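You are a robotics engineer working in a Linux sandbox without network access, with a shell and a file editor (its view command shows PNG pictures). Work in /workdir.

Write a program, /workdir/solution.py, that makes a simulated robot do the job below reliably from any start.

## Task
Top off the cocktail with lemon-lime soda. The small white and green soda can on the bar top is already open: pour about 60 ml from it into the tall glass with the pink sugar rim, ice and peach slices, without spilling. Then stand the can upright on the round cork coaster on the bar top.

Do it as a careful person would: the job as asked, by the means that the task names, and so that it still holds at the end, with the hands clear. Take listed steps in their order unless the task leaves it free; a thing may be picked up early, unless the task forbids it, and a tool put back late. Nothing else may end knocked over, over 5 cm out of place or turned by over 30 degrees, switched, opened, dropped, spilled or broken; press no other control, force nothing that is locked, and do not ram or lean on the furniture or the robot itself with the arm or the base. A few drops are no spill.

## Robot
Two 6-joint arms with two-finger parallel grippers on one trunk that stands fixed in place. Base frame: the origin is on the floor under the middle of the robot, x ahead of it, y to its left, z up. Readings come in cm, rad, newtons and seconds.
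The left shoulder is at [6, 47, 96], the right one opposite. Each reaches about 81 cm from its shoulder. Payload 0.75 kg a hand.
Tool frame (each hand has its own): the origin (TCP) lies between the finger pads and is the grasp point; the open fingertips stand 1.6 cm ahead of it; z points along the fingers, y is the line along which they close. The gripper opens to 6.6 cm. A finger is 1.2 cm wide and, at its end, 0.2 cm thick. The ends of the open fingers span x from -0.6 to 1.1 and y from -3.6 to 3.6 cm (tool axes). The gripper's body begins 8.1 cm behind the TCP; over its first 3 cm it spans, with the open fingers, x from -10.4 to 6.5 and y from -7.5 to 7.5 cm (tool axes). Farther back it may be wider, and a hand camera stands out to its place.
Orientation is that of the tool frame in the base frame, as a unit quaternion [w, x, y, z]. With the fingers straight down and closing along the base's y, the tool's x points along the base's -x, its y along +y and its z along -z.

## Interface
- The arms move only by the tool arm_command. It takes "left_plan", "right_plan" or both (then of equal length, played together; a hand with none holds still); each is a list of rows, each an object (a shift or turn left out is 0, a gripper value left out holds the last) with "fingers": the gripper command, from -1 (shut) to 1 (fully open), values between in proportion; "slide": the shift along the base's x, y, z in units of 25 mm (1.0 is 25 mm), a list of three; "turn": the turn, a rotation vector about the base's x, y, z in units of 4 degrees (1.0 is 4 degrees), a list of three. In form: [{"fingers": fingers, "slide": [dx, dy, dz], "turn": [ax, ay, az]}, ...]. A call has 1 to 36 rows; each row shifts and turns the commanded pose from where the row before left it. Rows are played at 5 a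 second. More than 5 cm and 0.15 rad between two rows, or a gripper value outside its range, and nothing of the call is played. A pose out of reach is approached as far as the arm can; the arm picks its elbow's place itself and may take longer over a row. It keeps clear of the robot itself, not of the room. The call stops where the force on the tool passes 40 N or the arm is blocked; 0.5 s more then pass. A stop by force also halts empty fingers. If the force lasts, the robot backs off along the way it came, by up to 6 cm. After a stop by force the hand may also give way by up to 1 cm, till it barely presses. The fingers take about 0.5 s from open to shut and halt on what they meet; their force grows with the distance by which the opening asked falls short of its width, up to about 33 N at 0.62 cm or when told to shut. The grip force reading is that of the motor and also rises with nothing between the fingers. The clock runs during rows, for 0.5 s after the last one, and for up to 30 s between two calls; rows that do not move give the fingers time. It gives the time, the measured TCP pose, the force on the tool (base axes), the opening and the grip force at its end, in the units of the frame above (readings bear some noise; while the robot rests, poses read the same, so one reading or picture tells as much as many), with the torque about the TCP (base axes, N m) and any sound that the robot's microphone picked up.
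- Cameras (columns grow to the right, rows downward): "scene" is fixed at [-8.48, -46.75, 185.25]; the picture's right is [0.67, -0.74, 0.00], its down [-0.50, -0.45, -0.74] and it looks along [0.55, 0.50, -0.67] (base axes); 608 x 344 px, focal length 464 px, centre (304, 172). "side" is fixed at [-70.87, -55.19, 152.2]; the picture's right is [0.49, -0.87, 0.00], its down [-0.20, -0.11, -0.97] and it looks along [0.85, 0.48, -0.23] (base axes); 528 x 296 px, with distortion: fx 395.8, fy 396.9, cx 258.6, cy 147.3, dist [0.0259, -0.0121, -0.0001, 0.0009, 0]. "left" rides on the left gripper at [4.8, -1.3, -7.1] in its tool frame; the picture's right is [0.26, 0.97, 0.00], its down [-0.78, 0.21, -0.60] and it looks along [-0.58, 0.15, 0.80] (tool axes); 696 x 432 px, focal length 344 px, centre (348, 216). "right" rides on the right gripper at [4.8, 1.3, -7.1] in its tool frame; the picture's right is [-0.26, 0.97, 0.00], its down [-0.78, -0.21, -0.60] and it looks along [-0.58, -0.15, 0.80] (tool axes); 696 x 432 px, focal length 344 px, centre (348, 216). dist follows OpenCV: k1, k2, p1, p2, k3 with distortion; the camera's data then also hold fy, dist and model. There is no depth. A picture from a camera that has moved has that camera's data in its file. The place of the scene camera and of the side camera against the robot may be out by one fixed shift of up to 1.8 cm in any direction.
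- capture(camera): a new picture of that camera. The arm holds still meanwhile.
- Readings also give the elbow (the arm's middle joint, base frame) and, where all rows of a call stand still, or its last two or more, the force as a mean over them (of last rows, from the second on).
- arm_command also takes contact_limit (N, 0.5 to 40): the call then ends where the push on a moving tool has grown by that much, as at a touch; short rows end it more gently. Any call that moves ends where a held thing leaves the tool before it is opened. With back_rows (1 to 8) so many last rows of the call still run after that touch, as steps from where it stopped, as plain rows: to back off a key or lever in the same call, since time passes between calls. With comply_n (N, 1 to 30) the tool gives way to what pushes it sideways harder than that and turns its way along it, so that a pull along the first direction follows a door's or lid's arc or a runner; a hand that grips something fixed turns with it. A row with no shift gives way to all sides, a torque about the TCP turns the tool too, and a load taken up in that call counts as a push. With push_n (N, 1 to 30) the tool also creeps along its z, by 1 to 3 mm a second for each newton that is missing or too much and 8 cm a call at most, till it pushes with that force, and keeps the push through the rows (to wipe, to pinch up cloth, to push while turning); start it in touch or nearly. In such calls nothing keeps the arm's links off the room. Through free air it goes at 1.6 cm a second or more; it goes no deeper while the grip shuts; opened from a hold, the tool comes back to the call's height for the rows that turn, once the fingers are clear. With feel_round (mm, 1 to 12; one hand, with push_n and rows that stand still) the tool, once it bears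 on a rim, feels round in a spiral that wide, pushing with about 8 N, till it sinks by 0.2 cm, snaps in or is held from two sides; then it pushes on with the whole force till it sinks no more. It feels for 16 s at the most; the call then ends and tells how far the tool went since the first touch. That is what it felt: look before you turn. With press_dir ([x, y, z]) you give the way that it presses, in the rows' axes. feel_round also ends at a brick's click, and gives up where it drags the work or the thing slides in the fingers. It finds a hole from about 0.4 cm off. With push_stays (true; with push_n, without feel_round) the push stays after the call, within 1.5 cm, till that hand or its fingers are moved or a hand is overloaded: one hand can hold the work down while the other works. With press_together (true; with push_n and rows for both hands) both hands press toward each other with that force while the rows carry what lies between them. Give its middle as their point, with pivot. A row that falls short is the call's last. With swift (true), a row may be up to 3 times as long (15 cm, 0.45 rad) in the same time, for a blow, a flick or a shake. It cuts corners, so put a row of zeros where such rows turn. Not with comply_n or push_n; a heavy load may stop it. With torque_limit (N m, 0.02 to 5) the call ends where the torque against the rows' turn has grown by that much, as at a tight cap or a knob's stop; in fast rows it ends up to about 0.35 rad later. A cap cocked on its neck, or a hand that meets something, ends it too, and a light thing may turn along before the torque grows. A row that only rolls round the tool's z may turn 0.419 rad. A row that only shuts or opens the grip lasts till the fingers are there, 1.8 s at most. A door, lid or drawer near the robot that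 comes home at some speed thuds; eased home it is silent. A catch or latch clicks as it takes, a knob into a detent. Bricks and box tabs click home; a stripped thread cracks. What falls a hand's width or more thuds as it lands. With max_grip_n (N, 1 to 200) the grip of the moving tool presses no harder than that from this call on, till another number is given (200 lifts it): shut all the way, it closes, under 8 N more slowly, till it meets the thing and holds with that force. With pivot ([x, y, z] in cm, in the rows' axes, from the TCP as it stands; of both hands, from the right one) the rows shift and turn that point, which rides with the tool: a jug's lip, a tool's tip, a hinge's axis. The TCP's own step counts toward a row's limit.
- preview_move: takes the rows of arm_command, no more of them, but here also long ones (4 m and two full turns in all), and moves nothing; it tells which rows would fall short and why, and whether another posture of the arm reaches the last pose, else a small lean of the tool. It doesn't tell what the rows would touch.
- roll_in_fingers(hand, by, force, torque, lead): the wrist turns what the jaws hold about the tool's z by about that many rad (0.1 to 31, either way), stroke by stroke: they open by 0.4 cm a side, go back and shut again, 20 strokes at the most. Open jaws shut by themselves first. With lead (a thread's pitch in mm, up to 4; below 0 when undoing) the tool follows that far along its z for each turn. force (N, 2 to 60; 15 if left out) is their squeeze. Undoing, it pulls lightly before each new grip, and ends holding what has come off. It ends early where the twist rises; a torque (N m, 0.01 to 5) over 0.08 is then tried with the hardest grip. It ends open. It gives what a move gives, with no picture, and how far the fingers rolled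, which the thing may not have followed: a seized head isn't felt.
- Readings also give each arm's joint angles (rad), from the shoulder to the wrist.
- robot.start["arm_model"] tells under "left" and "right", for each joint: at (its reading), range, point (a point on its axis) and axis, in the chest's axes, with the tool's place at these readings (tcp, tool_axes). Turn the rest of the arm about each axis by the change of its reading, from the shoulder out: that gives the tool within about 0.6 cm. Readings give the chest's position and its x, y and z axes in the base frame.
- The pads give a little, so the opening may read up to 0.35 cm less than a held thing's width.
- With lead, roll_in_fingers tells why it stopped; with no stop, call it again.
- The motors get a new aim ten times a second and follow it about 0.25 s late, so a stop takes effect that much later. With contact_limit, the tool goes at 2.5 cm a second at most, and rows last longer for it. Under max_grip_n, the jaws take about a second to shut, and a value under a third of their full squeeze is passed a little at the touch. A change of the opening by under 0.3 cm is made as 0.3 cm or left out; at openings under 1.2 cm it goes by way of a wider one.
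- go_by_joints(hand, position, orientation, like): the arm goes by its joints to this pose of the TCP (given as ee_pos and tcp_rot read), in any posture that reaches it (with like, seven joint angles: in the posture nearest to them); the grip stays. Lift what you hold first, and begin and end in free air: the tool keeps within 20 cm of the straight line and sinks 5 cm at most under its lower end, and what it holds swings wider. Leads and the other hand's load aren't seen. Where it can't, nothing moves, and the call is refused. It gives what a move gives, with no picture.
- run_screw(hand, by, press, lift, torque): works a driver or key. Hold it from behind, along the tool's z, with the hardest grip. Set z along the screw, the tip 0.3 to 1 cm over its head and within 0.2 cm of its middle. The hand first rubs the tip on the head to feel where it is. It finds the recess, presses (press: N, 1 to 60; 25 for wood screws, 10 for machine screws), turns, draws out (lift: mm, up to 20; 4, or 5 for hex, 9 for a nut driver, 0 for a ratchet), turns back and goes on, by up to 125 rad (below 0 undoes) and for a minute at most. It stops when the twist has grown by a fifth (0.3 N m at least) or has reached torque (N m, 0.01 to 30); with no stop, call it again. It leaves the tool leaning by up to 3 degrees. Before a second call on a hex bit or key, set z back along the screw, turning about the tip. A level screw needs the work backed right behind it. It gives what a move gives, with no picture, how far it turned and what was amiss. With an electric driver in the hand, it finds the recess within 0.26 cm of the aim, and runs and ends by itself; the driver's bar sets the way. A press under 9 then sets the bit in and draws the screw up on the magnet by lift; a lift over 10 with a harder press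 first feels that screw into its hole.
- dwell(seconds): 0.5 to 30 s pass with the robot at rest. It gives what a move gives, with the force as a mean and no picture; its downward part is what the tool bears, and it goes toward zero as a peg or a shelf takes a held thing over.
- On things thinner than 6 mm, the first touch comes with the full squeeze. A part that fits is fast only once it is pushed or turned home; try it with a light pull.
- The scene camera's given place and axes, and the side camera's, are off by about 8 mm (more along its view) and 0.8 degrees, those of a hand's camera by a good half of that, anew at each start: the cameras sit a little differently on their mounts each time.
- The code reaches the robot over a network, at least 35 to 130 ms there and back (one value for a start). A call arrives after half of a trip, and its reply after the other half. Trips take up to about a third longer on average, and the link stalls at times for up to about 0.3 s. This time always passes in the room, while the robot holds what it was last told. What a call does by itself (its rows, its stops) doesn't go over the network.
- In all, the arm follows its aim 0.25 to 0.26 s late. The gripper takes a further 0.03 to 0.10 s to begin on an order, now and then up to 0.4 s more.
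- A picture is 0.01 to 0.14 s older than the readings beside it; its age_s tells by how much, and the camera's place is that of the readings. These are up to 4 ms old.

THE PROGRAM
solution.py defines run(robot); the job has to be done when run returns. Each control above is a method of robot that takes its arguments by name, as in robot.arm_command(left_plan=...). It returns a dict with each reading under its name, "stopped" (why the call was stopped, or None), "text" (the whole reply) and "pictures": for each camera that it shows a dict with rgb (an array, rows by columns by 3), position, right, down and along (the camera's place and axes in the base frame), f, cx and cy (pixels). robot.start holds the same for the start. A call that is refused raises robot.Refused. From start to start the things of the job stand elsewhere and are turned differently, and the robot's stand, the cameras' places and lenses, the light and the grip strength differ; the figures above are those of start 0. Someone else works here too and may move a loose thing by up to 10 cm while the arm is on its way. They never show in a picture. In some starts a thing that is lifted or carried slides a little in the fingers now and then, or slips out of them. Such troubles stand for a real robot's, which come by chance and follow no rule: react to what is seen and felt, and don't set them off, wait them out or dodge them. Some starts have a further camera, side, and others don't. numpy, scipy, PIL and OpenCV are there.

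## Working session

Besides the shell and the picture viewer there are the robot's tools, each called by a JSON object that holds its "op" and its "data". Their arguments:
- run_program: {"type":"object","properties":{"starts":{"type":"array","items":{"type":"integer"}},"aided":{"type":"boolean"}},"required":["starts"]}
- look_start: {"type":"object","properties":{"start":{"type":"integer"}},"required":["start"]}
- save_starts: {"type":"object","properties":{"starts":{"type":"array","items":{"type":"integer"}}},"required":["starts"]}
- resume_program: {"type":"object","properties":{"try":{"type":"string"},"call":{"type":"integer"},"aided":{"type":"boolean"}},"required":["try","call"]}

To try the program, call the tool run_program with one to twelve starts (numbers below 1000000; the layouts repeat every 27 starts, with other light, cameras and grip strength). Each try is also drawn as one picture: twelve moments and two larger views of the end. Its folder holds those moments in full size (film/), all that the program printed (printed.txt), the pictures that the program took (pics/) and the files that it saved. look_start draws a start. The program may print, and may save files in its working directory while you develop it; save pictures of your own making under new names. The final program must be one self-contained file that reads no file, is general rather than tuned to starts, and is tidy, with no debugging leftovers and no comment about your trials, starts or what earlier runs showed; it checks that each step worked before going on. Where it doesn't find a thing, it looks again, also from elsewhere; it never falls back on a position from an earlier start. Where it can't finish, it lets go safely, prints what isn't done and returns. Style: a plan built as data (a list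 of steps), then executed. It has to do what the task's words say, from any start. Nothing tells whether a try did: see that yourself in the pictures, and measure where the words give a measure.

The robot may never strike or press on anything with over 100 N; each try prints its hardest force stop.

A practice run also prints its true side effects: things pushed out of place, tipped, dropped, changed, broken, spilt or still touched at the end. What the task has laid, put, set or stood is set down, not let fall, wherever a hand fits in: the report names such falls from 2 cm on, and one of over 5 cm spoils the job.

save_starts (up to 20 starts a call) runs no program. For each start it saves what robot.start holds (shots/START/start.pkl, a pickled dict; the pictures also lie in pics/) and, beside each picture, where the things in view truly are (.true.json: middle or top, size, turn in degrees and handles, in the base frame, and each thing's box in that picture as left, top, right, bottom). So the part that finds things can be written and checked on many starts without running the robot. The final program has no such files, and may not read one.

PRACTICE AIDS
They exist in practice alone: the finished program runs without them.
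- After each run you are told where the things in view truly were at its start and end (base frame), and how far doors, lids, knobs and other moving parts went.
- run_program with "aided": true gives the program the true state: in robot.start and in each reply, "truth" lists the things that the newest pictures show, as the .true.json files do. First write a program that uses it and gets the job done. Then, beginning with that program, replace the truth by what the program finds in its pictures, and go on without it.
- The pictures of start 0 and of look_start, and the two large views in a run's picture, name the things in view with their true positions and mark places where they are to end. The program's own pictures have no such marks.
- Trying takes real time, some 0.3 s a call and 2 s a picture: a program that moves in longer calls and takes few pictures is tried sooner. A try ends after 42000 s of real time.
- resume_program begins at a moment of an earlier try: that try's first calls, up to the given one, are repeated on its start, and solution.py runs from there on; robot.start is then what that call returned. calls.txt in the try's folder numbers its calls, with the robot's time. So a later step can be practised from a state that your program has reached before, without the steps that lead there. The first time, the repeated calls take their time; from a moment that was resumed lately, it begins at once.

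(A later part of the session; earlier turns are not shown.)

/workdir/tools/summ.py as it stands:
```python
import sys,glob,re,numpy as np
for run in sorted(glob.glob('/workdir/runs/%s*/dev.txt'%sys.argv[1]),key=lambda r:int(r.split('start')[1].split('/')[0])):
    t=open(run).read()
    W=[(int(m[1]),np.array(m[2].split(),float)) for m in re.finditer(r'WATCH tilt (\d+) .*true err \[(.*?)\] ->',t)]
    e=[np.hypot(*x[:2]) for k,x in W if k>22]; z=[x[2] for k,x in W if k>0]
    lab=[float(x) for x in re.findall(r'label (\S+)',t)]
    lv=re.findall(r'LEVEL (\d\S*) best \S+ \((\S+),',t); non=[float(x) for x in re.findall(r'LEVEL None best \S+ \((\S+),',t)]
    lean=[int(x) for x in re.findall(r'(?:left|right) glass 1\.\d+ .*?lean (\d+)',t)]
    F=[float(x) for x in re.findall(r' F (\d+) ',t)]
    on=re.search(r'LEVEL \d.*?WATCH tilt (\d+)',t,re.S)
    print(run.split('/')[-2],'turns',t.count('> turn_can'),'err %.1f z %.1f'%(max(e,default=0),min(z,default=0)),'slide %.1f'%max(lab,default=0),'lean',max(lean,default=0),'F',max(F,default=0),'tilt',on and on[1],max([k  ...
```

{"op": "run_program", "data": {"starts": [41,200,201,202,203,204,205,206,207,208,209,210], "aided": true}}

```text
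start 41: the program ran to its end; ended at 290 s after 182 calls; force stops 0; side effects: none; picture: runs/029_start41/film.png
truly, at the start (base frame, cm): lemon-lime soda can middle [41.8, -12.8, 99.4], turned 50.0 degrees; sugar-rimmed glass middle [54.4, -11.2, 105.8], turned 90.0 degrees; coaster middle [30.2, -1.7, 94.8], turned -180.0 degrees; pour spout middle [56.0, -46.8, 124.6], turned 114.0 degrees; peach vodka bottle middle [56.0, -46.8, 108.8], turned 114.0 degrees; paper straw middle [57.0, 51.3, 105.3], turned 166.0 degrees; paper straw middle [57.2, 49.9, 105.3], turned -165.0 degrees; paper straw middle [57.3, 52.1, 105.3], turned 154.0 degrees; paper straw middle [57.8, 48.8, 105.3], turned -132.0 degrees; paper straw middle [57.8, 52.9, 105.3], turned 143.0 degrees; paper straw middle [58.5, 53.5, 105.3], turned 130.0 degrees; paper straw middle [59.8, 53.9, 105.3], turned 96.0 degrees; paper straw middle [61.8, 48.4, 105.3], turned -46.0 degrees; pint glass middle [60.1, 50.9, 102.0], turned 90.0 degrees; pour spout middle [61.0, -57.0, 125.2], turned 114.0 degrees; paper straw middle [62.5, 49.0, 105.3], turned -35.0 degrees
truly, at the end (base frame, cm): lemon-lime soda can middle [29.9, -1.3, 100.0], turned 73.0 degrees; sugar-rimmed glass middle [54.4, -11.2, 105.8], turned 90.0 degrees; coaster middle [30.2, -1.7, 94.8], turned -180.0 degrees; ring pull middle [29.7, -2.2, 104.8], turned to -0.0 degrees (shut 0.0, open 85.0); ice cube middle [52.4, -10.7, 113.9], turned 84.0 degrees; ice cube middle [55.1, -12.6, 113.8], turned 88.0 degrees; ice cube middle [53.7, -9.9, 116.6], turned 97.0 degrees; pour spout middle [56.0, -46.8, 124.6], turned 114.0 degrees; ice cube middle [55.4, -9.7, 113.8], turned 85.0 degrees; peach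 vodka bottle middle [56.0, -46.8, 108.8], turned 114.0 degrees; ice cube middle [57.2, 31.2, 99.5], turned 94.0 degrees; ice cube middle [59.1, 35.1, 99.3], turned 103.0 degrees; ice cube middle [60.4, 31.7, 99.4], turned -135.0 degrees; ice cube middle [61.4, 28.7, 99.3], turned 106.0 degrees; paper straw middle [57.8, 48.8, 105.3], turned -132.0 degrees
truly, parts that move: ring pull turns from 0 (shut) to 85 (open) degrees: -0 at the start, -0 to -0 on the way, -0 at the end
Setback: the can has slid in the fingers.
About 60 ml of soda are in the glass.
calls 182 clock 289.8

start 200: the program ran to its end; ended at 224 s after 137 calls; force stops 0; side effects: none; picture: runs/029_start200/film.png
truly, at the start (base frame, cm): lemon-lime soda can middle [46.7, -23.6, 99.4], turned 57.0 degrees; sugar-rimmed glass middle [54.4, -11.2, 105.8], turned 90.0 degrees; coaster middle [42.4, 11.0, 94.8], turned 30.0 degrees; pour spout middle [56.0, -46.8, 124.6], turned 114.0 degrees; peach vodka bottle middle [56.0, -46.8, 108.8], turned 114.0 degrees; paper straw middle [57.0, 51.3, 105.3], turned 166.0 degrees; paper straw middle [57.3, 52.1, 105.3], turned 154.0 degrees; paper straw middle [57.8, 48.8, 105.3], turned -132.0 degrees; ring pull middle [46.2, -24.3, 104.2], turned to -0.0 degrees (shut 0.0, open 85.0); paper straw middle [57.8, 52.9, 105.3], turned 143.0 degrees; paper straw middle [58.5, 53.5, 105.3], turned 130.0 degrees; paper straw middle [59.8, 53.9, 105.3], turned 96.0 degrees; paper straw middle [61.8, 48.4, 105.3], turned -46.0 degrees; pour spout middle [61.0, -57.0, 125.2], turned 114.0 degrees; pint glass middle [60.1, 50.9, 102.0], turned 90.0 degrees; paper straw middle [62.5, 49.0, 105.3], turned -35.0 degrees
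truly, at the end (base frame, cm): lemon-lime soda can middle [42.3, 11.2, 100.0], turned 112.0 degrees; sugar-rimmed glass middle [54.4, -11.2, 105.8], turned 90.0 degrees; coaster middle [42.4, 11.0, 94.8], turned 30.0 degrees; ring pull middle [42.6, 10.4, 104.8], turned to -0.0 degrees (shut 0.0, open 85.0); ice cube middle [52.4, -10.7, 113.9], turned 84.0 degrees; ice cube middle [55.1, -12.6, 113.8], turned 88.0 degrees; ice cube middle [53.7, -9.9, 116.6], turned 96.0 degrees; pour spout middle [56.0, -46.8, 124.6], turned 114.0 degrees; peach vodka bottle middle [56.0, -46.8, 108.8], turned 114.0 degrees; ice cube middle [57.2, 31.2, 99.5], turned 94.0 degrees; paper straw middle [57.8, 48.8, 105.3], turned -132.0 degrees; paper straw middle [57.0, 51.3, 105.3], turned 166.0 degrees
truly, parts that move: ring pull turns from 0 (shut) to 85 (open) degrees: -0 at the start, -0 to -0 on the way, -0 at the end
About 58 ml of soda are in the glass.
calls 137 clock 223.6

start 201: the program ran to its end; ended at 253 s after 164 calls; force stops 0; side effects: none; picture: runs/029_start201/film.png
truly, at the start (base frame, cm): lemon-lime soda can middle [35.7, -16.7, 99.4], turned 173.0 degrees; sugar-rimmed glass middle [54.4, -16.2, 105.8], turned 90.0 degrees; coaster middle [41.7, 0.6, 94.8], turned -15.0 degrees; pour spout middle [56.0, -51.8, 124.6], turned 114.0 degrees; peach vodka bottle middle [56.0, -51.8, 108.8], turned 114.0 degrees; paper straw middle [57.0, 46.3, 105.3], turned 166.0 degrees; paper straw middle [57.2, 44.9, 105.3], turned -165.0 degrees; paper straw middle [57.3, 47.1, 105.3], turned 154.0 degrees; paper straw middle [57.8, 47.9, 105.3], turned 143.0 degrees; paper straw middle [57.8, 43.8, 105.3], turned -132.0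 degrees; paper straw middle [58.5, 48.5, 105.3], turned 130.0 degrees; paper straw middle [59.8, 48.9, 105.3], turned 96.0 degrees; ring pull middle [36.5, -16.8, 104.2], turned to -0.0 degrees (shut 0.0, open 85.0); pint glass middle [60.1, 45.9, 102.0], turned 90.0 degrees; paper straw middle [61.8, 43.4, 105.3], turned -46.0 degrees; paper straw middle [62.5, 44.0, 105.3], turned -35.0 degrees
truly, at the end (base frame, cm): lemon-lime soda can middle [41.2, 0.9, 100.0], turned 105.0 degrees; sugar-rimmed glass middle [54.4, -16.2, 105.8], turned 90.0 degrees; coaster middle [41.7, 0.6, 94.8], turned -15.0 degrees; ice cube middle [53.7, -14.9, 116.5], turned 97.0 degrees; ring pull middle [41.4, 0.1, 104.8], turned to -0.0 degrees (shut 0.0, open 85.0); pour spout middle [56.0, -51.8, 124.6], turned 114.0 degrees; peach vodka bottle middle [56.0, -51.8, 108.8], turned 114.0 degrees; paper straw middle [57.2, 44.9, 105.3], turned -165.0 degrees; paper straw middle [57.8, 43.8, 105.3], turned -132.0 degrees; paper straw middle [58.5, 48.5, 105.3], turned 130.0 degrees
truly, parts that move: ring pull turns from 0 (shut) to 85 (open) degrees: -0 at the start, -0 to -0 on the way, -0 at the end
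About 59 ml of soda are in the glass.
calls 164 clock 252.9

start 202: the program ran to its end; ended at 272 s after 177 calls; force stops 0; side effects: none; picture: runs/029_start202/film.png
truly, at the start (base frame, cm): lemon-lime soda can middle [37.2, -32.9, 99.4], turned -29.0 degrees; sugar-rimmed glass middle [54.4, -16.2, 105.8], turned 90.0 degrees; coaster middle [49.7, -0.4, 94.8], turned 84.0 degrees; ring pull middle [36.5, -32.5, 104.2], turned to -0.0 degrees (shut 0.0, open 85.0); pour spout middle [56.0, -51.8, 124.6], turned 114.0 degrees; peach vodka bottle middle [56.0, -51.8, 108.8], turned 114.0 degrees; paper straw middle [57.0, 46.3, 105.3], turned 166.0 degrees; paper straw middle [57.2, 44.9, 105.3], turned -165.0 degrees; paper straw middle [57.3, 47.1, 105.3], turned 154.0 degrees; paper straw middle [57.8, 47.9, 105.3], turned 143.0 degrees; paper straw middle [57.8, 43.8, 105.3], turned -132.0 degrees; paper straw middle [58.5, 48.5, 105.3], turned 130.0 degrees; paper straw middle [59.8, 48.9, 105.3], turned 96.0 degrees; pint glass middle [60.1, 45.9, 102.0], turned 90.0 degrees; paper straw middle [61.8, 43.4, 105.3], turned -46.0 degrees; paper straw middle [62.5, 44.0, 105.3], turned -35.0 degrees
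truly, at the end (base frame, cm): lemon-lime soda can middle [49.3, 0.2, 100.0], turned 91.0 degrees; sugar-rimmed glass middle [54.4, -16.2, 105.8], turned 90.0 degrees; coaster middle [49.7, -0.4, 94.8], turned 84.0 degrees; ice cube middle [53.7, -14.9, 116.6], turned 97.0 degrees; ice cube middle [55.1, -17.6, 113.8], turned 88.0 degrees; pour spout middle [56.0, -51.8, 124.6], turned 114.0 degrees; peach vodka bottle middle [56.0, -51.8, 108.8], turned 114.0 degrees; ring pull middle [49.3, -0.6, 104.8], turned to -0.0 degrees (shut 0.0, open 85.0); ice cube middle [57.2, 26.2, 99.5], turned 94.0 degrees; ice cube middle [58.5, 21.6, 100.1], turned 48.0 degrees; paper straw middle [57.2, 44.9, 105.3], turned -165.0 degrees; paper straw middle [57.8, 43.8, 105.3], turned -132.0 degrees; ice cube middle [59.1, 30.1, 99.3], turned 103.0 degrees; ice cube middle [58.1, 23.0, 97.6], turned 106.0 degrees; paper straw middle [57.0, 46.3, 105.3], turned 166.0 degrees; paper straw middle [57.3, 47.1, 105.3], turned 154.0 degrees
truly, parts that move: ring pull turns from 0 (shut) to 85 (open) degrees: -0 at the start, -0 to -0 on the way, -0 at the end
About 62 ml of soda are in the glass.
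calls 177 clock 271.6

start 203: the program ran to its end; ended at 271 s after 167 calls; force stops 0; side effects: none; picture: runs/029_start203/film.png
truly, at the start (base frame, cm): lemon-lime soda can middle [41.8, -12.8, 99.4], turned 50.0 degrees; sugar-rimmed glass middle [54.4, -11.2, 105.8], turned 90.0 degrees; coaster middle [30.2, -1.7, 94.8], turned -180.0 degrees; pour spout middle [56.0, -46.8, 124.6], turned 114.0 degrees; peach vodka bottle middle [56.0, -46.8, 108.8], turned 114.0 degrees; paper straw middle [57.0, 51.3, 105.3], turned 166.0 degrees; paper straw middle [57.2, 49.9, 105.3], turned -165.0 degrees; paper straw middle [57.3, 52.1, 105.3], turned 154.0 degrees; paper straw middle [57.8, 48.8, 105.3], turned -132.0 degrees; paper straw middle [57.8, 52.9, 105.3], turned 143.0 degrees; paper straw middle [58.5, 53.5, 105.3], turned 130.0 degrees; paper straw middle [61.8, 48.4, 105.3], turned -46.0 degrees; pint glass middle [60.1, 50.9, 102.0], turned 90.0 degrees; pour spout middle [61.0, -57.0, 125.2], turned 114.0 degrees; peach schnapps bottle middle [61.0, -57.0, 109.1], turned 114.0 degrees; ice cube middle [58.5, 26.6, 100.1], turned 48.0 degrees
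truly, at the end (base frame, cm): lemon-lime soda can middle [29.6, -1.3, 100.0], turned 118.0 degrees; sugar-rimmed glass middle [54.4, -11.2, 105.8], turned 90.0 degrees; coaster middle [30.2, -1.7, 94.8], turned -180.0 degrees; ring pull middle [30.0, -2.0, 104.8], turned to -0.0 degrees (shut 0.0, open 85.0); ice cube middle [55.1, -12.6, 113.8], turned 88.0 degrees; ice cube middle [53.7, -9.9, 116.6], turned 97.0 degrees; pour spout middle [56.0, -46.8, 124.6], turned 114.0 degrees; peach vodka bottle middle [56.0, -46.8, 108.8], turned 114.0 degrees; ice cube middle [58.5, 26.6, 100.1], turned 48.0 degrees; ice cube middle [61.1, 25.3, 99.2], turned 108.0 degrees
truly, parts that move: ring pull turns from 0 (shut) to 85 (open) degrees: -0 at the start, -0 to -0 on the way, -0 at the end
About 62 ml of soda are in the glass.
calls 167 clock 271.1

start 204: the program ran to its end; ended at 748 s after 277 calls; force stops 0; side effects: soda tipped; spilled 51 ml or g; soda was dropped, not set down; something was spilt; picture: runs/029_start204/film.png
truly, at the start (base frame, cm): lemon-lime soda can middle [41.5, -37.4, 99.4], turned 21.0 degrees; sugar-rimmed glass middle [54.4, -16.2, 105.8], turned 90.0 degrees; coaster middle [41.4, 5.1, 94.8], turned -15.0 degrees; ring pull middle [40.7, -37.7, 104.2], turned to -0.0 degrees (shut 0.0, open 85.0); pour spout middle [56.0, -51.8, 124.6], turned 114.0 degrees; peach vodka bottle middle [56.0, -51.8, 108.8], turned 114.0 degrees; paper straw middle [57.0, 46.3, 105.3], turned 166.0 degrees; paper straw middle [57.2, 44.9, 105.3], turned -165.0 degrees; paper straw middle [57.3, 47.1, 105.3], turned 154.0 degrees; paper straw middle [57.8, 47.9, 105.3], turned 143.0 degrees; paper straw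 middle [57.8, 43.8, 105.3], turned -132.0 degrees; paper straw middle [58.5, 48.5, 105.3], turned 130.0 degrees; paper straw middle [59.8, 48.9, 105.3], turned 96.0 degrees; pint glass middle [60.1, 45.9, 102.0], turned 90.0 degrees; paper straw middle [61.8, 43.4, 105.3], turned -46.0 degrees; paper straw middle [62.5, 44.0, 105.3], turned -35.0 degrees
truly, at the end (base frame, cm): lemon-lime soda can middle [38.2, -30.0, 97.4], turned 61.0 degrees; sugar-rimmed glass middle [54.4, -16.2, 105.8], turned 90.0 degrees; coaster middle [41.4, 5.1, 94.8], turned -15.0 degrees; ice cube middle [53.7, -14.9, 116.6], turned 97.0 degrees; ice cube middle [55.1, -17.6, 113.9], turned 88.0 degrees; pour spout middle [56.0, -51.8, 124.6], turned 114.0 degrees; peach vodka bottle middle [56.0, -51.8, 108.8], turned 114.0 degrees; ice cube middle [58.5, 21.6, 100.1], turned 48.0 degrees; paper straw middle [57.2, 44.9, 105.3], turned -165.0 degrees; paper straw middle [57.8, 43.8, 105.3], turned -132.0 degrees; ice cube middle [58.1, 23.0, 97.6], turned 106.0 degrees; paper straw middle [57.0, 46.3, 105.3], turned 166.0 degrees; paper straw middle [57.3, 47.1, 105.3], turned 154.0 degrees; ice cube middle [61.1, 20.3, 99.2], turned 108.0 degrees; paper straw middle [58.5, 48.5, 105.3], turned 130.0 degrees; paper straw middle [61.8, 43.4, 105.3], turned -46.0 degrees
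truly, parts that move: ring pull turns from 0 (shut) to 85 (open) degrees: -0 at the start, -0 to -0 on the way, -0 at the end
Setback: the can has slid in the fingers.
Setback: the can slipped out of the fingers.
Setback: the can is not where it was.
Setback: the can is not in sight.
Setback: the can is not in sight.
Setback: the can is not in sight.
Setback: the can is not in sight.
Setback: the can is not in sight.
Setback: the can is not in sight.
Setback: the can is not in sight.
Setback: the can is not in sight.
Setback: the can is not in sight.
About 0 ml of soda are in the glass.
Not done: find the glass, the can and the coaster; take the can; pour 60 ml into the glass; stand the can on the coaster; clear the hands.
calls 277 clock 748.0

start 205: the program ran to its end; ended at 333 s after 208 calls; force stops 0; side effects: none; picture: runs/029_start205/film.png
truly, at the start (base frame, cm): lemon-lime soda can middle [32.7, -11.2, 99.4], turned -22.0 degrees; sugar-rimmed glass middle [54.4, -11.2, 105.8], turned 90.0 degrees; coaster middle [42.8, 0.8, 94.8], turned -172.0 degrees; pour spout middle [56.0, -46.8, 124.6], turned 114.0 degrees; peach vodka bottle middle [56.0, -46.8, 108.8], turned 114.0 degrees; paper straw middle [57.2, 49.9, 105.3], turned -165.0 degrees; paper straw middle [57.0, 51.3, 105.3], turned 166.0 degrees; paper straw middle [57.3, 52.1, 105.3], turned 154.0 degrees; paper straw middle [57.8, 48.8, 105.3], turned -132.0 degrees; paper straw middle [57.8, 52.9, 105.3], turned 143.0 degrees; paper straw middle [58.5, 53.5, 105.3], turned 130.0 degrees; paper straw middle [59.8, 53.9, 105.3], turned 96.0 degrees; paper straw middle [61.8, 48.4, 105.3], turned -46.0 degrees; pint glass middle [60.1, 50.9, 102.0],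 turned 90.0 degrees; pour spout middle [61.0, -57.0, 125.2], turned 114.0 degrees; paper straw middle [62.5, 49.0, 105.3], turned -35.0 degrees
truly, at the end (base frame, cm): lemon-lime soda can middle [42.5, 1.1, 100.0], turned 112.0 degrees; sugar-rimmed glass middle [54.4, -11.2, 105.8], turned 90.0 degrees; coaster middle [42.8, 0.8, 94.8], turned -172.0 degrees; ice cube middle [55.1, -12.6, 113.8], turned 88.0 degrees; ice cube middle [53.7, -9.9, 116.6], turned 97.0 degrees; pour spout middle [56.0, -46.8, 124.6], turned 114.0 degrees; ring pull middle [42.8, 0.3, 104.8], turned to -0.0 degrees (shut 0.0, open 85.0); ice cube middle [55.4, -9.7, 113.8], turned 85.0 degrees; peach vodka bottle middle [56.0, -46.8, 108.8], turned 114.0 degrees; ice cube middle [59.1, 35.1, 99.3], turned 103.0 degrees; paper straw middle [57.8, 48.8, 105.3], turned -132.0 degrees; paper straw middle [57.2, 49.9, 105.3], turned -165.0 degrees
truly, parts that move: ring pull turns from 0 (shut) to 85 (open) degrees: -0 at the start, -0 to -0 on the way, -0 at the end
Setback: the can has slid in the fingers.
About 59 ml of soda are in the glass.
calls 208 clock 333.1

start 206: the program ran to its end; ended at 215 s after 138 calls; force stops 0; side effects: none; picture: runs/029_start206/film.png
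truly, at the start (base frame, cm): lemon-lime soda can middle [45.6, -27.8, 99.4], turned 129.0 degrees; sugar-rimmed glass middle [54.4, -11.2, 105.8], turned 90.0 degrees; coaster middle [31.0, 10.7, 94.8], turned -164.0 degrees; ring pull middle [46.1, -28.5, 104.2], turned to -0.0 degrees (shut 0.0, open 85.0); peach vodka bottle middle [56.0, -46.8, 108.8], turned 114.0 degrees; paper straw middle [57.2, 49.9, 105.3], turned -165.0 degrees; paper straw middle [57.0, 51.3, 105.3], turned 166.0 degrees; paper straw middle [57.3, 52.1, 105.3], turned 154.0 degrees; paper straw middle [57.8, 48.8, 105.3], turned -132.0 degrees; paper straw middle [58.5, 53.5, 105.3], turned 130.0 degrees; paper straw middle [59.8, 53.9, 105.3], turned 96.0 degrees; paper straw middle [61.8, 48.4, 105.3], turned -46.0 degrees; pint glass middle [60.1, 50.9, 102.0], turned 90.0 degrees; paper straw middle [62.5, 49.0, 105.3], turned -35.0 degrees; peach schnapps bottle middle [61.0, -57.0, 109.1], turned 114.0 degrees; ice cube middle [59.1, 35.1, 99.3], turned 103.0 degrees
truly, at the end (base frame, cm): lemon-lime soda can middle [30.8, 10.6, 100.0], turned 126.0 degrees; sugar-rimmed glass middle [54.4, -11.2, 105.8], turned 90.0 degrees; coaster middle [31.0, 10.8, 94.8], turned -164.0 degrees; ring pull middle [31.3, 9.9, 104.8], turned to -0.0 degrees (shut 0.0, open 85.0); ice cube middle [52.4, -10.7, 113.9], turned 84.0 degrees; ice cube middle [55.1, -12.6, 113.8], turned 88.0 degrees; ice cube middle [53.7, -9.9, 116.6], turned 97.0 degrees; ice cube middle [55.4, -9.7, 113.8], turned 85.0 degrees; peach vodka bottle middle [56.0, -46.8, 108.8], turned 114.0 degrees; ice cube middle [59.1, 35.1, 99.3], turned 103.0 degrees; ice cube middle [60.4, 31.7, 99.4], turned -135.0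 degrees; paper straw middle [57.2, 49.9, 105.3], turned -165.0 degrees; paper straw middle [57.8, 48.8, 105.3], turned -132.0 degrees; ice cube middle [61.4, 28.7, 99.3], turned 106.0 degrees; paper straw middle [57.0, 51.3, 105.3], turned 166.0 degrees
truly, parts that move: ring pull turns from 0 (shut) to 85 (open) degrees: -0 at the start, -0 to -0 on the way, -0 at the end
About 63 ml of soda are in the glass.
calls 138 clock 214.7

start 207: the program ran to its end; ended at 279 s after 169 calls; force stops 0; side effects: none; picture: runs/029_start207/film.png
truly, at the start (base frame, cm): lemon-lime soda can middle [42.9, -13.2, 99.4], turned 24.0 degrees; sugar-rimmed glass middle [54.4, -11.2, 105.8], turned 90.0 degrees; coaster middle [35.4, 6.7, 94.8], turned 166.0 degrees; pour spout middle [56.0, -46.8, 124.6], turned 114.0 degrees; peach vodka bottle middle [56.0, -46.8, 108.8], turned 114.0 degrees; paper straw middle [57.2, 49.9, 105.3], turned -165.0 degrees; paper straw middle [57.0, 51.3, 105.3], turned 166.0 degrees; paper straw middle [57.3, 52.1, 105.3], turned 154.0 degrees; paper straw middle [57.8, 48.8, 105.3], turned -132.0 degrees; paper straw middle [57.8, 52.9, 105.3], turned 143.0 degrees; paper straw middle [58.5, 53.5, 105.3], turned 130.0 degrees; paper straw middle [59.8, 53.9, 105.3], turned 96.0 degrees; paper straw middle [61.8, 48.4, 105.3], turned -46.0 degrees; pint glass middle [60.1, 50.9, 102.0], turned 90.0 degrees; pour spout middle [61.0, -57.0, 125.2], turned 114.0 degrees; paper straw middle [62.5, 49.0, 105.3], turned -35.0 degrees
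truly, at the end (base frame, cm): lemon-lime soda can middle [35.0, 7.1, 100.0], turned 120.0 degrees; sugar-rimmed glass middle [54.4, -11.2, 105.8], turned 90.0 degrees; coaster middle [35.5, 6.8, 94.8], turned 166.0 degrees; ring pull middle [35.5, 6.4, 104.8], turned to -0.0 degrees (shut 0.0, open 85.0); ice cube middle [53.7, -9.9, 116.5], turned 97.0 degrees; pour spout middle [56.0, -46.8, 124.6], turned 114.0 degrees; peach vodka bottle middle [56.0, -46.8, 108.8], turned 114.0 degrees; paper straw middle [57.8, 48.8, 105.3], turned -132.0 degrees; paper straw middle [57.2, 49.9, 105.3], turned -165.0 degrees
truly, parts that move: ring pull turns from 0 (shut) to 85 (open) degrees: -0 at the start, -0 to -0 on the way, -0 at the end
Setback: the can is not where it was.
About 61 ml of soda are in the glass.
calls 169 clock 279.1

start 208: the program ran to its end; ended at 279 s after 181 calls; force stops 0; side effects: none; picture: runs/029_start208/film.png
truly, at the start (base frame, cm): lemon-lime soda can middle [34.0, -21.5, 99.4], turned 116.0 degrees; sugar-rimmed glass middle [54.4, -16.2, 105.8], turned 90.0 degrees; coaster middle [45.4, -0.3, 94.8], turned -152.0 degrees; pour spout middle [56.0, -51.8, 124.6], turned 114.0 degrees; peach vodka bottle middle [56.0, -51.8, 108.8], turned 114.0 degrees; paper straw middle [57.0, 46.3, 105.3], turned 166.0 degrees; paper straw middle [57.2, 44.9, 105.3], turned -165.0 degrees; paper straw middle [57.3, 47.1, 105.3], turned 154.0 degrees; paper straw middle [57.8, 47.9, 105.3], turned 143.0 degrees; paper straw middle [57.8, 43.8, 105.3], turned -132.0 degrees; paper straw middle [58.5, 48.5, 105.3], turned 130.0 degrees; pint glass middle [60.1, 45.9, 102.0], turned 90.0 degrees; paper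 straw middle [62.5, 44.0, 105.3], turned -35.0 degrees; pour spout middle [61.0, -62.0, 125.2], turned 114.0 degrees; peach schnapps bottle middle [61.0, -62.0, 109.1], turned 114.0 degrees; ice cube middle [59.1, 30.1, 99.3], turned 103.0 degrees
truly, at the end (base frame, cm): lemon-lime soda can middle [45.3, 0.1, 100.0], turned 97.0 degrees; sugar-rimmed glass middle [54.4, -16.2, 105.8], turned 90.0 degrees; coaster middle [45.4, -0.2, 94.8], turned -153.0 degrees; ice cube middle [53.7, -14.9, 116.6], turned 97.0 degrees; ice cube middle [55.1, -17.6, 113.8], turned 88.0 degrees; ice cube middle [55.4, -14.7, 113.8], turned 85.0 degrees; ring pull middle [45.4, -0.7, 104.8], turned to -0.0 degrees (shut 0.0, open 85.0); pour spout middle [56.0, -51.8, 124.6], turned 114.0 degrees; ice cube middle [57.2, 26.2, 99.5], turned 94.0 degrees; peach vodka bottle middle [56.0, -51.8, 108.8], turned 114.0 degrees; ice cube middle [58.5, 21.6, 100.1], turned 48.0 degrees; paper straw middle [57.2, 44.9, 105.3], turned -165.0 degrees; paper straw middle [57.8, 43.8, 105.3], turned -132.0 degrees; ice cube middle [59.1, 30.1, 99.3], turned 103.0 degrees; paper straw middle [57.0, 46.3, 105.3], turned 166.0 degrees; ice cube middle [58.1, 23.0, 97.6], turned 106.0 degrees
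truly, parts that move: ring pull turns from 0 (shut) to 85 (open) degrees: -0 at the start, -0 to -0 on the way, -0 at the end; scored flap turns from 0 (shut) to 80 (open) degrees: 80 at the start, 80 to 80 on the way, 80 at the end
Setback: the can has slid in the fingers.
About 60 ml of soda are in the glass.
calls 181 clock 279.4

start 209: the program ran to its end; ended at 264 s after 162 calls; force stops 0; side effects: none; picture: runs/029_start209/film.png
truly, at the start (base frame, cm): lemon-lime soda can middle [33.4, -12.4, 99.4], turned -5.0 degrees; sugar-rimmed glass middle [54.4, -11.2, 105.8], turned 90.0 degrees; coaster middle [39.5, 6.4, 94.8], turned 164.0 degrees; pour spout middle [56.0, -46.8, 124.6], turned 114.0 degrees; peach vodka bottle middle [56.0, -46.8, 108.8], turned 114.0 degrees; paper straw middle [57.2, 49.9, 105.3], turned -165.0 degrees; paper straw middle [57.0, 51.3, 105.3], turned 166.0 degrees; paper straw middle [57.8, 48.8, 105.3], turned -132.0 degrees; pint glass middle [60.1, 50.9, 102.0], turned 90.0 degrees; pour spout middle [61.0, -57.0, 125.2], turned 114.0 degrees; peach schnapps bottle middle [61.0, -57.0, 109.1], turned 114.0 degrees; ice cube middle [57.2, 31.2, 99.5], turned 94.0 degrees; ice cube middle [60.4, 31.7, 99.4], turned -135.0 degrees; ice cube middle [58.5, 26.6, 100.1], turned 48.0 degrees; ice cube middle [58.1, 28.0, 97.6], turned 106.0 degrees; ice cube middle [61.4, 28.7, 99.3], turned 106.0 degrees
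truly, at the end (base frame, cm): lemon-lime soda can middle [39.0, 6.8, 100.0], turned 112.0 degrees; sugar-rimmed glass middle [54.4, -11.2, 105.8], turned 90.0 degrees; coaster middle [39.5, 6.4, 94.8], turned 164.0 degrees; ring pull middle [39.3, 6.0, 104.8], turned to -0.0 degrees (shut 0.0, open 85.0); ice cube middle [53.7, -9.9, 116.6], turned 97.0 degrees; pour spout middle [56.0, -46.8, 124.6], turned 114.0 degrees; peach vodka bottle middle [56.0, -46.8, 108.8], turned 114.0 degrees; ice cube middle [57.2, 31.2, 99.5], turned 94.0 degrees; ice cube middle [58.5, 26.6, 100.1], turned 48.0 degrees; ice cube middle [58.1, 28.0, 97.6], turned 106.0 degrees; ice cube middle [60.4, 31.7, 99.4], turned -135.0 degrees; paper straw middle [57.2, 49.9, 105.3], turned -165.0 degrees; paper straw middle [57.8, 48.8, 105.3], turned -132.0 degrees; ice cube middle [61.1, 25.3, 99.2], turned 108.0 degrees; ice cube middle [61.4, 28.7, 99.3], turned 106.0 degrees; paper straw middle [57.0, 51.3, 105.3], turned 166.0 degrees
truly, parts that move: ring pull turns from 0 (shut) to 85 (open) degrees: -0 at the start, -0 to -0 on the way, -0 at the end
About 60 ml of soda are in the glass.
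calls 162 clock 263.7

start 210: the program ran to its end; ended at 406 s after 272 calls; force stops 0; side effects: none; picture: runs/029_start210/film.png
truly, at the start (base frame, cm): lemon-lime soda can middle [43.4, -29.5, 99.4], turned -94.0 degrees; sugar-rimmed glass middle [54.4, -11.2, 105.8], turned 90.0 degrees; coaster middle [34.3, -13.4, 94.8], turned -24.0 degrees; pour spout middle [56.0, -46.8, 124.6], turned 114.0 degrees; peach vodka bottle middle [56.0, -46.8, 108.8], turned 114.0 degrees; paper straw middle [57.2, 49.9, 105.3], turned -165.0 degrees; paper straw middle [57.0, 51.3, 105.3], turned 166.0 degrees; paper straw middle [57.3, 52.1, 105.3], turned 154.0 degrees; paper straw middle [57.8, 48.8, 105.3], turned -132.0 degrees; paper straw middle [59.8, 53.9, 105.3], turned 96.0 degrees; paper straw middle [61.8, 48.4, 105.3], turned -46.0 degrees; pour spout middle [61.0, -57.0, 125.2], turned 114.0 degrees; pint glass middle [60.1, 50.9, 102.0], turned 90.0 degrees; peach schnapps bottle middle [61.0, -57.0, 109.1], turned 114.0 degrees; ice cube middle [60.4, 31.7, 99.4], turned -135.0 degrees; ice cube middle [62.5, 34.6, 98.9], turned 149.0 degrees
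truly, at the end (base frame, cm): lemon-lime soda can middle [33.7, -12.6, 100.0], turned 103.0 degrees; sugar-rimmed glass middle [54.4, -11.2, 105.8], turned 90.0 degrees; coaster middle [34.3, -13.4, 94.8], turned -24.0 degrees; ring pull middle [33.9, -13.5, 104.8], turned to -0.0 degrees (shut 0.0, open 85.0); ice cube middle [55.1, -12.6, 113.8], turned 89.0 degrees; pour spout middle [56.0, -46.8, 124.6], turned 114.0 degrees; ice cube middle [53.7, -9.9, 116.5], turned 97.0 degrees; peach vodka bottle middle [56.0, -46.8, 108.8], turned 114.0 degrees; ice cube middle [60.4, 31.7, 99.4], turned -135.0 degrees; paper straw middle [57.2, 49.9, 105.3], turned -165.0 degrees; paper straw middle [57.8, 48.8, 105.3], turned -132.0 degrees; paper straw middle [57.0, 51.3, 105.3], turned 166.0 degrees
truly, parts that move: ring pull turns from 0 (shut) to 85 (open) degrees: -0 at the start, -0 to -0 on the way, -0 at the end; scored flap turns from 0 (shut) to 80 (open) degrees: 80 at the start, 80 to 80 on the way, 80 at the end
Setback: the can has slid in the fingers.
About 62 ml of soda are in the glass.
calls 272 clock 406.3
```

```bash
cd /workdir; python tools/summ.py 029; echo; grep -v "scene\| > app\|glass 1" runs/029_start204/dev.txt | cut -c1-160 | sed -n '8,75p'; echo; grep -B6 "FAILED" runs/029_start207/dev.txt | head -8 | cut -c1-150
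```

```text
029_start41 turns 0 err 0.3 z 0.1 slide 2.2 lean 9 F 23.0 tilt 11 73 lv 5.5 5.5 5.5 5.5 5.5 5.55 5.55 6.1 8.4 9.65 11.15 11.7 11.7 weak 0.48 none 0.48
029_start200 turns 0 err 0.6 z 0.0 slide 0.1 lean 6 F 30.0 tilt 54 68 lv 6.5 7.9 9.15 10.5 11.5 11.6 11.55 weak 0.58 none 0.45
029_start201 turns 1 err 0.7 z 0.0 slide 0.1 lean 4 F 21.0 tilt 26 59 lv 5.85 6.2 6.75 7.4 8.3 8.85 9.25 9.9 10.6 11.2 11.4 11.6 11.6 weak 0.61 none 0.44
029_start202 turns 1 err 0.6 z -0.2 slide 0.0 lean 4 F 24.0 tilt 60 74 lv 6.5 8.4 9.65 10.95 11.55 11.75 11.8 weak 0.74 none 0.44
029_start203 turns 1 err 0.8 z 0.1 slide 0.0 lean 10 F 22.0 tilt 57 73 lv 5.55 6.6 8.7 9.85 11.25 11.55 11.8 11.8 weak 0.48 none 0.47
029_start204 turns 0 err 0.0 z 0.0 slide 2.4 lean 5 F 0 tilt None 0 lv  weak 0 none 0
029_start205 turns 2 err 0.6 z -0.0 slide inf lean 4 F 24.0 tilt 57 69 lv 6.85 8.6 9.55 11.1 11.6 11.6 weak 0.69 none 0.48
029_start206 turns 0 err 1.4 z -0.4 slide 0.0 lean 4 F 27.0 tilt 50 73 lv 5.7 5.7 6.1 7.8 8.95 10.2 11.15 11.8 11.85 weak 0.48 none 0.48
029_start207 turns 1 err 0.9 z -0.1 slide 0.0 lean 4 F 22.0 tilt 11 64 lv 5.55 5.55 5.5 5.9 6.25 6.75 7.4 8.35 8.95 9.5 10.1 10.95 11.25 11.5 11.75 11.75 weak 0.52 none 0.35
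029_start208 turns 1 err 1.4 z -0.1 slide inf lean 3 F 23.0 tilt 50 67 lv 5.9 6.85 8.25 9.3 10.55 11.65 11.7 weak 0.54 none 0.43
029_start209 turns 1 err 0.7 z -0.1 slide 0.2 lean 2 F 26.0 tilt 50 69 lv 6.1 7.0 8.3 9.05 10.1 11.2 11.7 11.7 weak 0.66 none 0.45
029_start210 turns 2 err 0.7 z 0.3 slide inf lean 4 F 27.0 tilt 26 61 lv 5.65 5.7 6.35 7.0 7.05 7.05 7.05 7.05 7.5 8.55 9.2 10.05 11.05 11.4 11.8 11.8 weak 0.50 none 0.48

9 > take_can
9 > put_back
9 > read_lid
12    right can 1.11 moved [1.15 0.31 0.68] lean 2 err [-1.3  -0.03 -0.04] tilt 0
12    mouth 15 lead 0.04 21.0
15    right can 1.08 moved [0.08 0.4  0.34] lean 2 err [-1.2   0.35 -0.38] tilt 0
15    mouth 21 lead 0.19 21.0
15 > grasp -53.5 30.0
18    mount [ 0.97  0.45 -0.03] 0.81
18    right can 1.26 moved [ 0.98 -0.84  0.25] lean 2 err [-0.38 -0.49 -0.13] tilt 0
21    right can 1.22 moved [ 0.23 -0.    0.21] lean 2 err [-0.21 -0.44  0.08] tilt 0
23    right can 1.06 moved [-0.05  0.09  0.04] lean 2 err [-0.2  -0.35  0.11] tilt 0
25    grip -1 5.36 [-0.12  0.03  0.04]
28    label 1.89
28 > pour
28 > line_up
35    label 2.37
35   FAILED line_up the can has slid in the fingers
35   FAILED pour the can has slid in the fingers
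35 > recover
36 > take_can
36 > put_back
52    touch sank 6.0 lag 0.20 -> 1.07 [-0.7, -1.1, 14.8]
52 > let_go
53    grip 1 6.59 [-0.17 -0.17  0.22]
55 > read_lid
58    right can 1.07 moved [1.41 0.72 0.93] lean 2 err [-0.17 -0.04  0.21] tilt 0
58    mouth 24 lead 0.12 23.0
58 > grasp -54.9 30.0
61    mount [-0.02 -0.01 -0.02] 0.84
61    right can 1.25 moved [-0.01 -0.3  -0.33] lean 2 err [-0.34 -0.4  -0.12] tilt 0
63    right can 1.26 moved [ 0.22 -0.12  0.16] lean 2 err [-0.19 -0.47  0.04] tilt 0
65    right can 1.08 moved [ 0.09 -0.21  0.05] lean 2 err [-0.14 -0.53  0.09] tilt 0
67    grip -1 5.34 [-0.27  0.04 -0.04]
70    label 1.46
70 > pour
70 > line_up
72   CALL stopped in row 11 (right hand): the held thing left the tool; the commanded pose is now the measured one ['heard: thud', 'stopped in row 11 (right han
72   FAILED approach_glass the can slipped out of the fingers
72   FAILED line_up the can slipped out of the fingers
72   FAILED pour the can slipped out of the fingers
72 > recover
72 > let_go
73    grip 1 6.57 [ 0.    0.   -0.01]
75 > take_can
75 > put_back
75 > read_lid
79    right can 0.46 moved [ 5.5  10.48 -1.25] lean 3 err [8.05 3.11 0.95] tilt 90
82    right can 0.42 moved [ 2.55  7.77 -0.37] lean 6 err [5.03 0.64 1.82] tilt 90
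85    right can 0.45 moved [10.24  8.24 -4.04] lean 1 err [12.92  0.5  -1.82] tilt 90
88    right can 0.44 moved [-2.41  7.15  7.33] lean 3 err [ 0.04 -0.36  9.54] tilt 90
88   FAILED read_lid the can is not where it was
88   FAILED take_can the can is not where it was
88 > recover
88 > find_things
89 > look_over
92    left coaster 1.00 moved [-1.23 -2.01 -0.02] lean 2 err [-0.58 -0.34  0.43] tilt 0
92    left can 0.50 moved [ -0.81 -47.86  -1.29] lean 0 err [ 12.94 -23.09   1.66] tilt 90
92 > look_over
95    left coaster 0.94 moved [ 0.1  -1.34 -0.  ] lean 1 err [-0.15  0.08  0.89] tilt 0
95    left can 0.39 moved [18.14 23.15  2.43] lean 5 err [32.7  48.5   5.91] tilt 90
95 > look_over
98    left coaster 0.26 moved [ 3.87 -3.36 -7.94] lean 2 err [ 4.3  -1.76 -6.49] tilt 0
98    left glass 0.66 moved [-1.65  0.03 -0.85] lean 2 err [-0.8   0.97  0.56] tilt 0
98    left can 0.51 moved [ -3.38 -46.58  -1.24] lean 4 err [ 10.9  -21.89   2.24] tilt 90
99 > look_over
102    right coaster 0.94 moved [ 0.72 -1.38  0.06] lean 3 err [ 0.37 -0.    0.22] tilt 0
102    right glass 0.99 moved [ 8.78  5.45 -4.92] lean 5 err [10.38  3.56 -4.76] tilt 0

39    scene can 0.57 moved [ 3.   -0.86  0.  ] lean 0 err [ 0.3  -1.55  0.05] tilt 0
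39    right can 1.02 moved [ 3.03 -0.07 -3.35] lean 5 err [ 2.37  1.34 -0.44] tilt 0
39    mouth 99 lead 0.28 101.0
39 > grasp 17.1 23.0
42    mount [-0.02 -0.01  0.01] 0.87
42    right can 1.22 moved [-4.37  1.75  1.45] lean 4 err [-1.99  2.83  1.02] tilt 0
44   FAILED grasp the can is not where it was
44   FAILED take_can the can is not where it was
```

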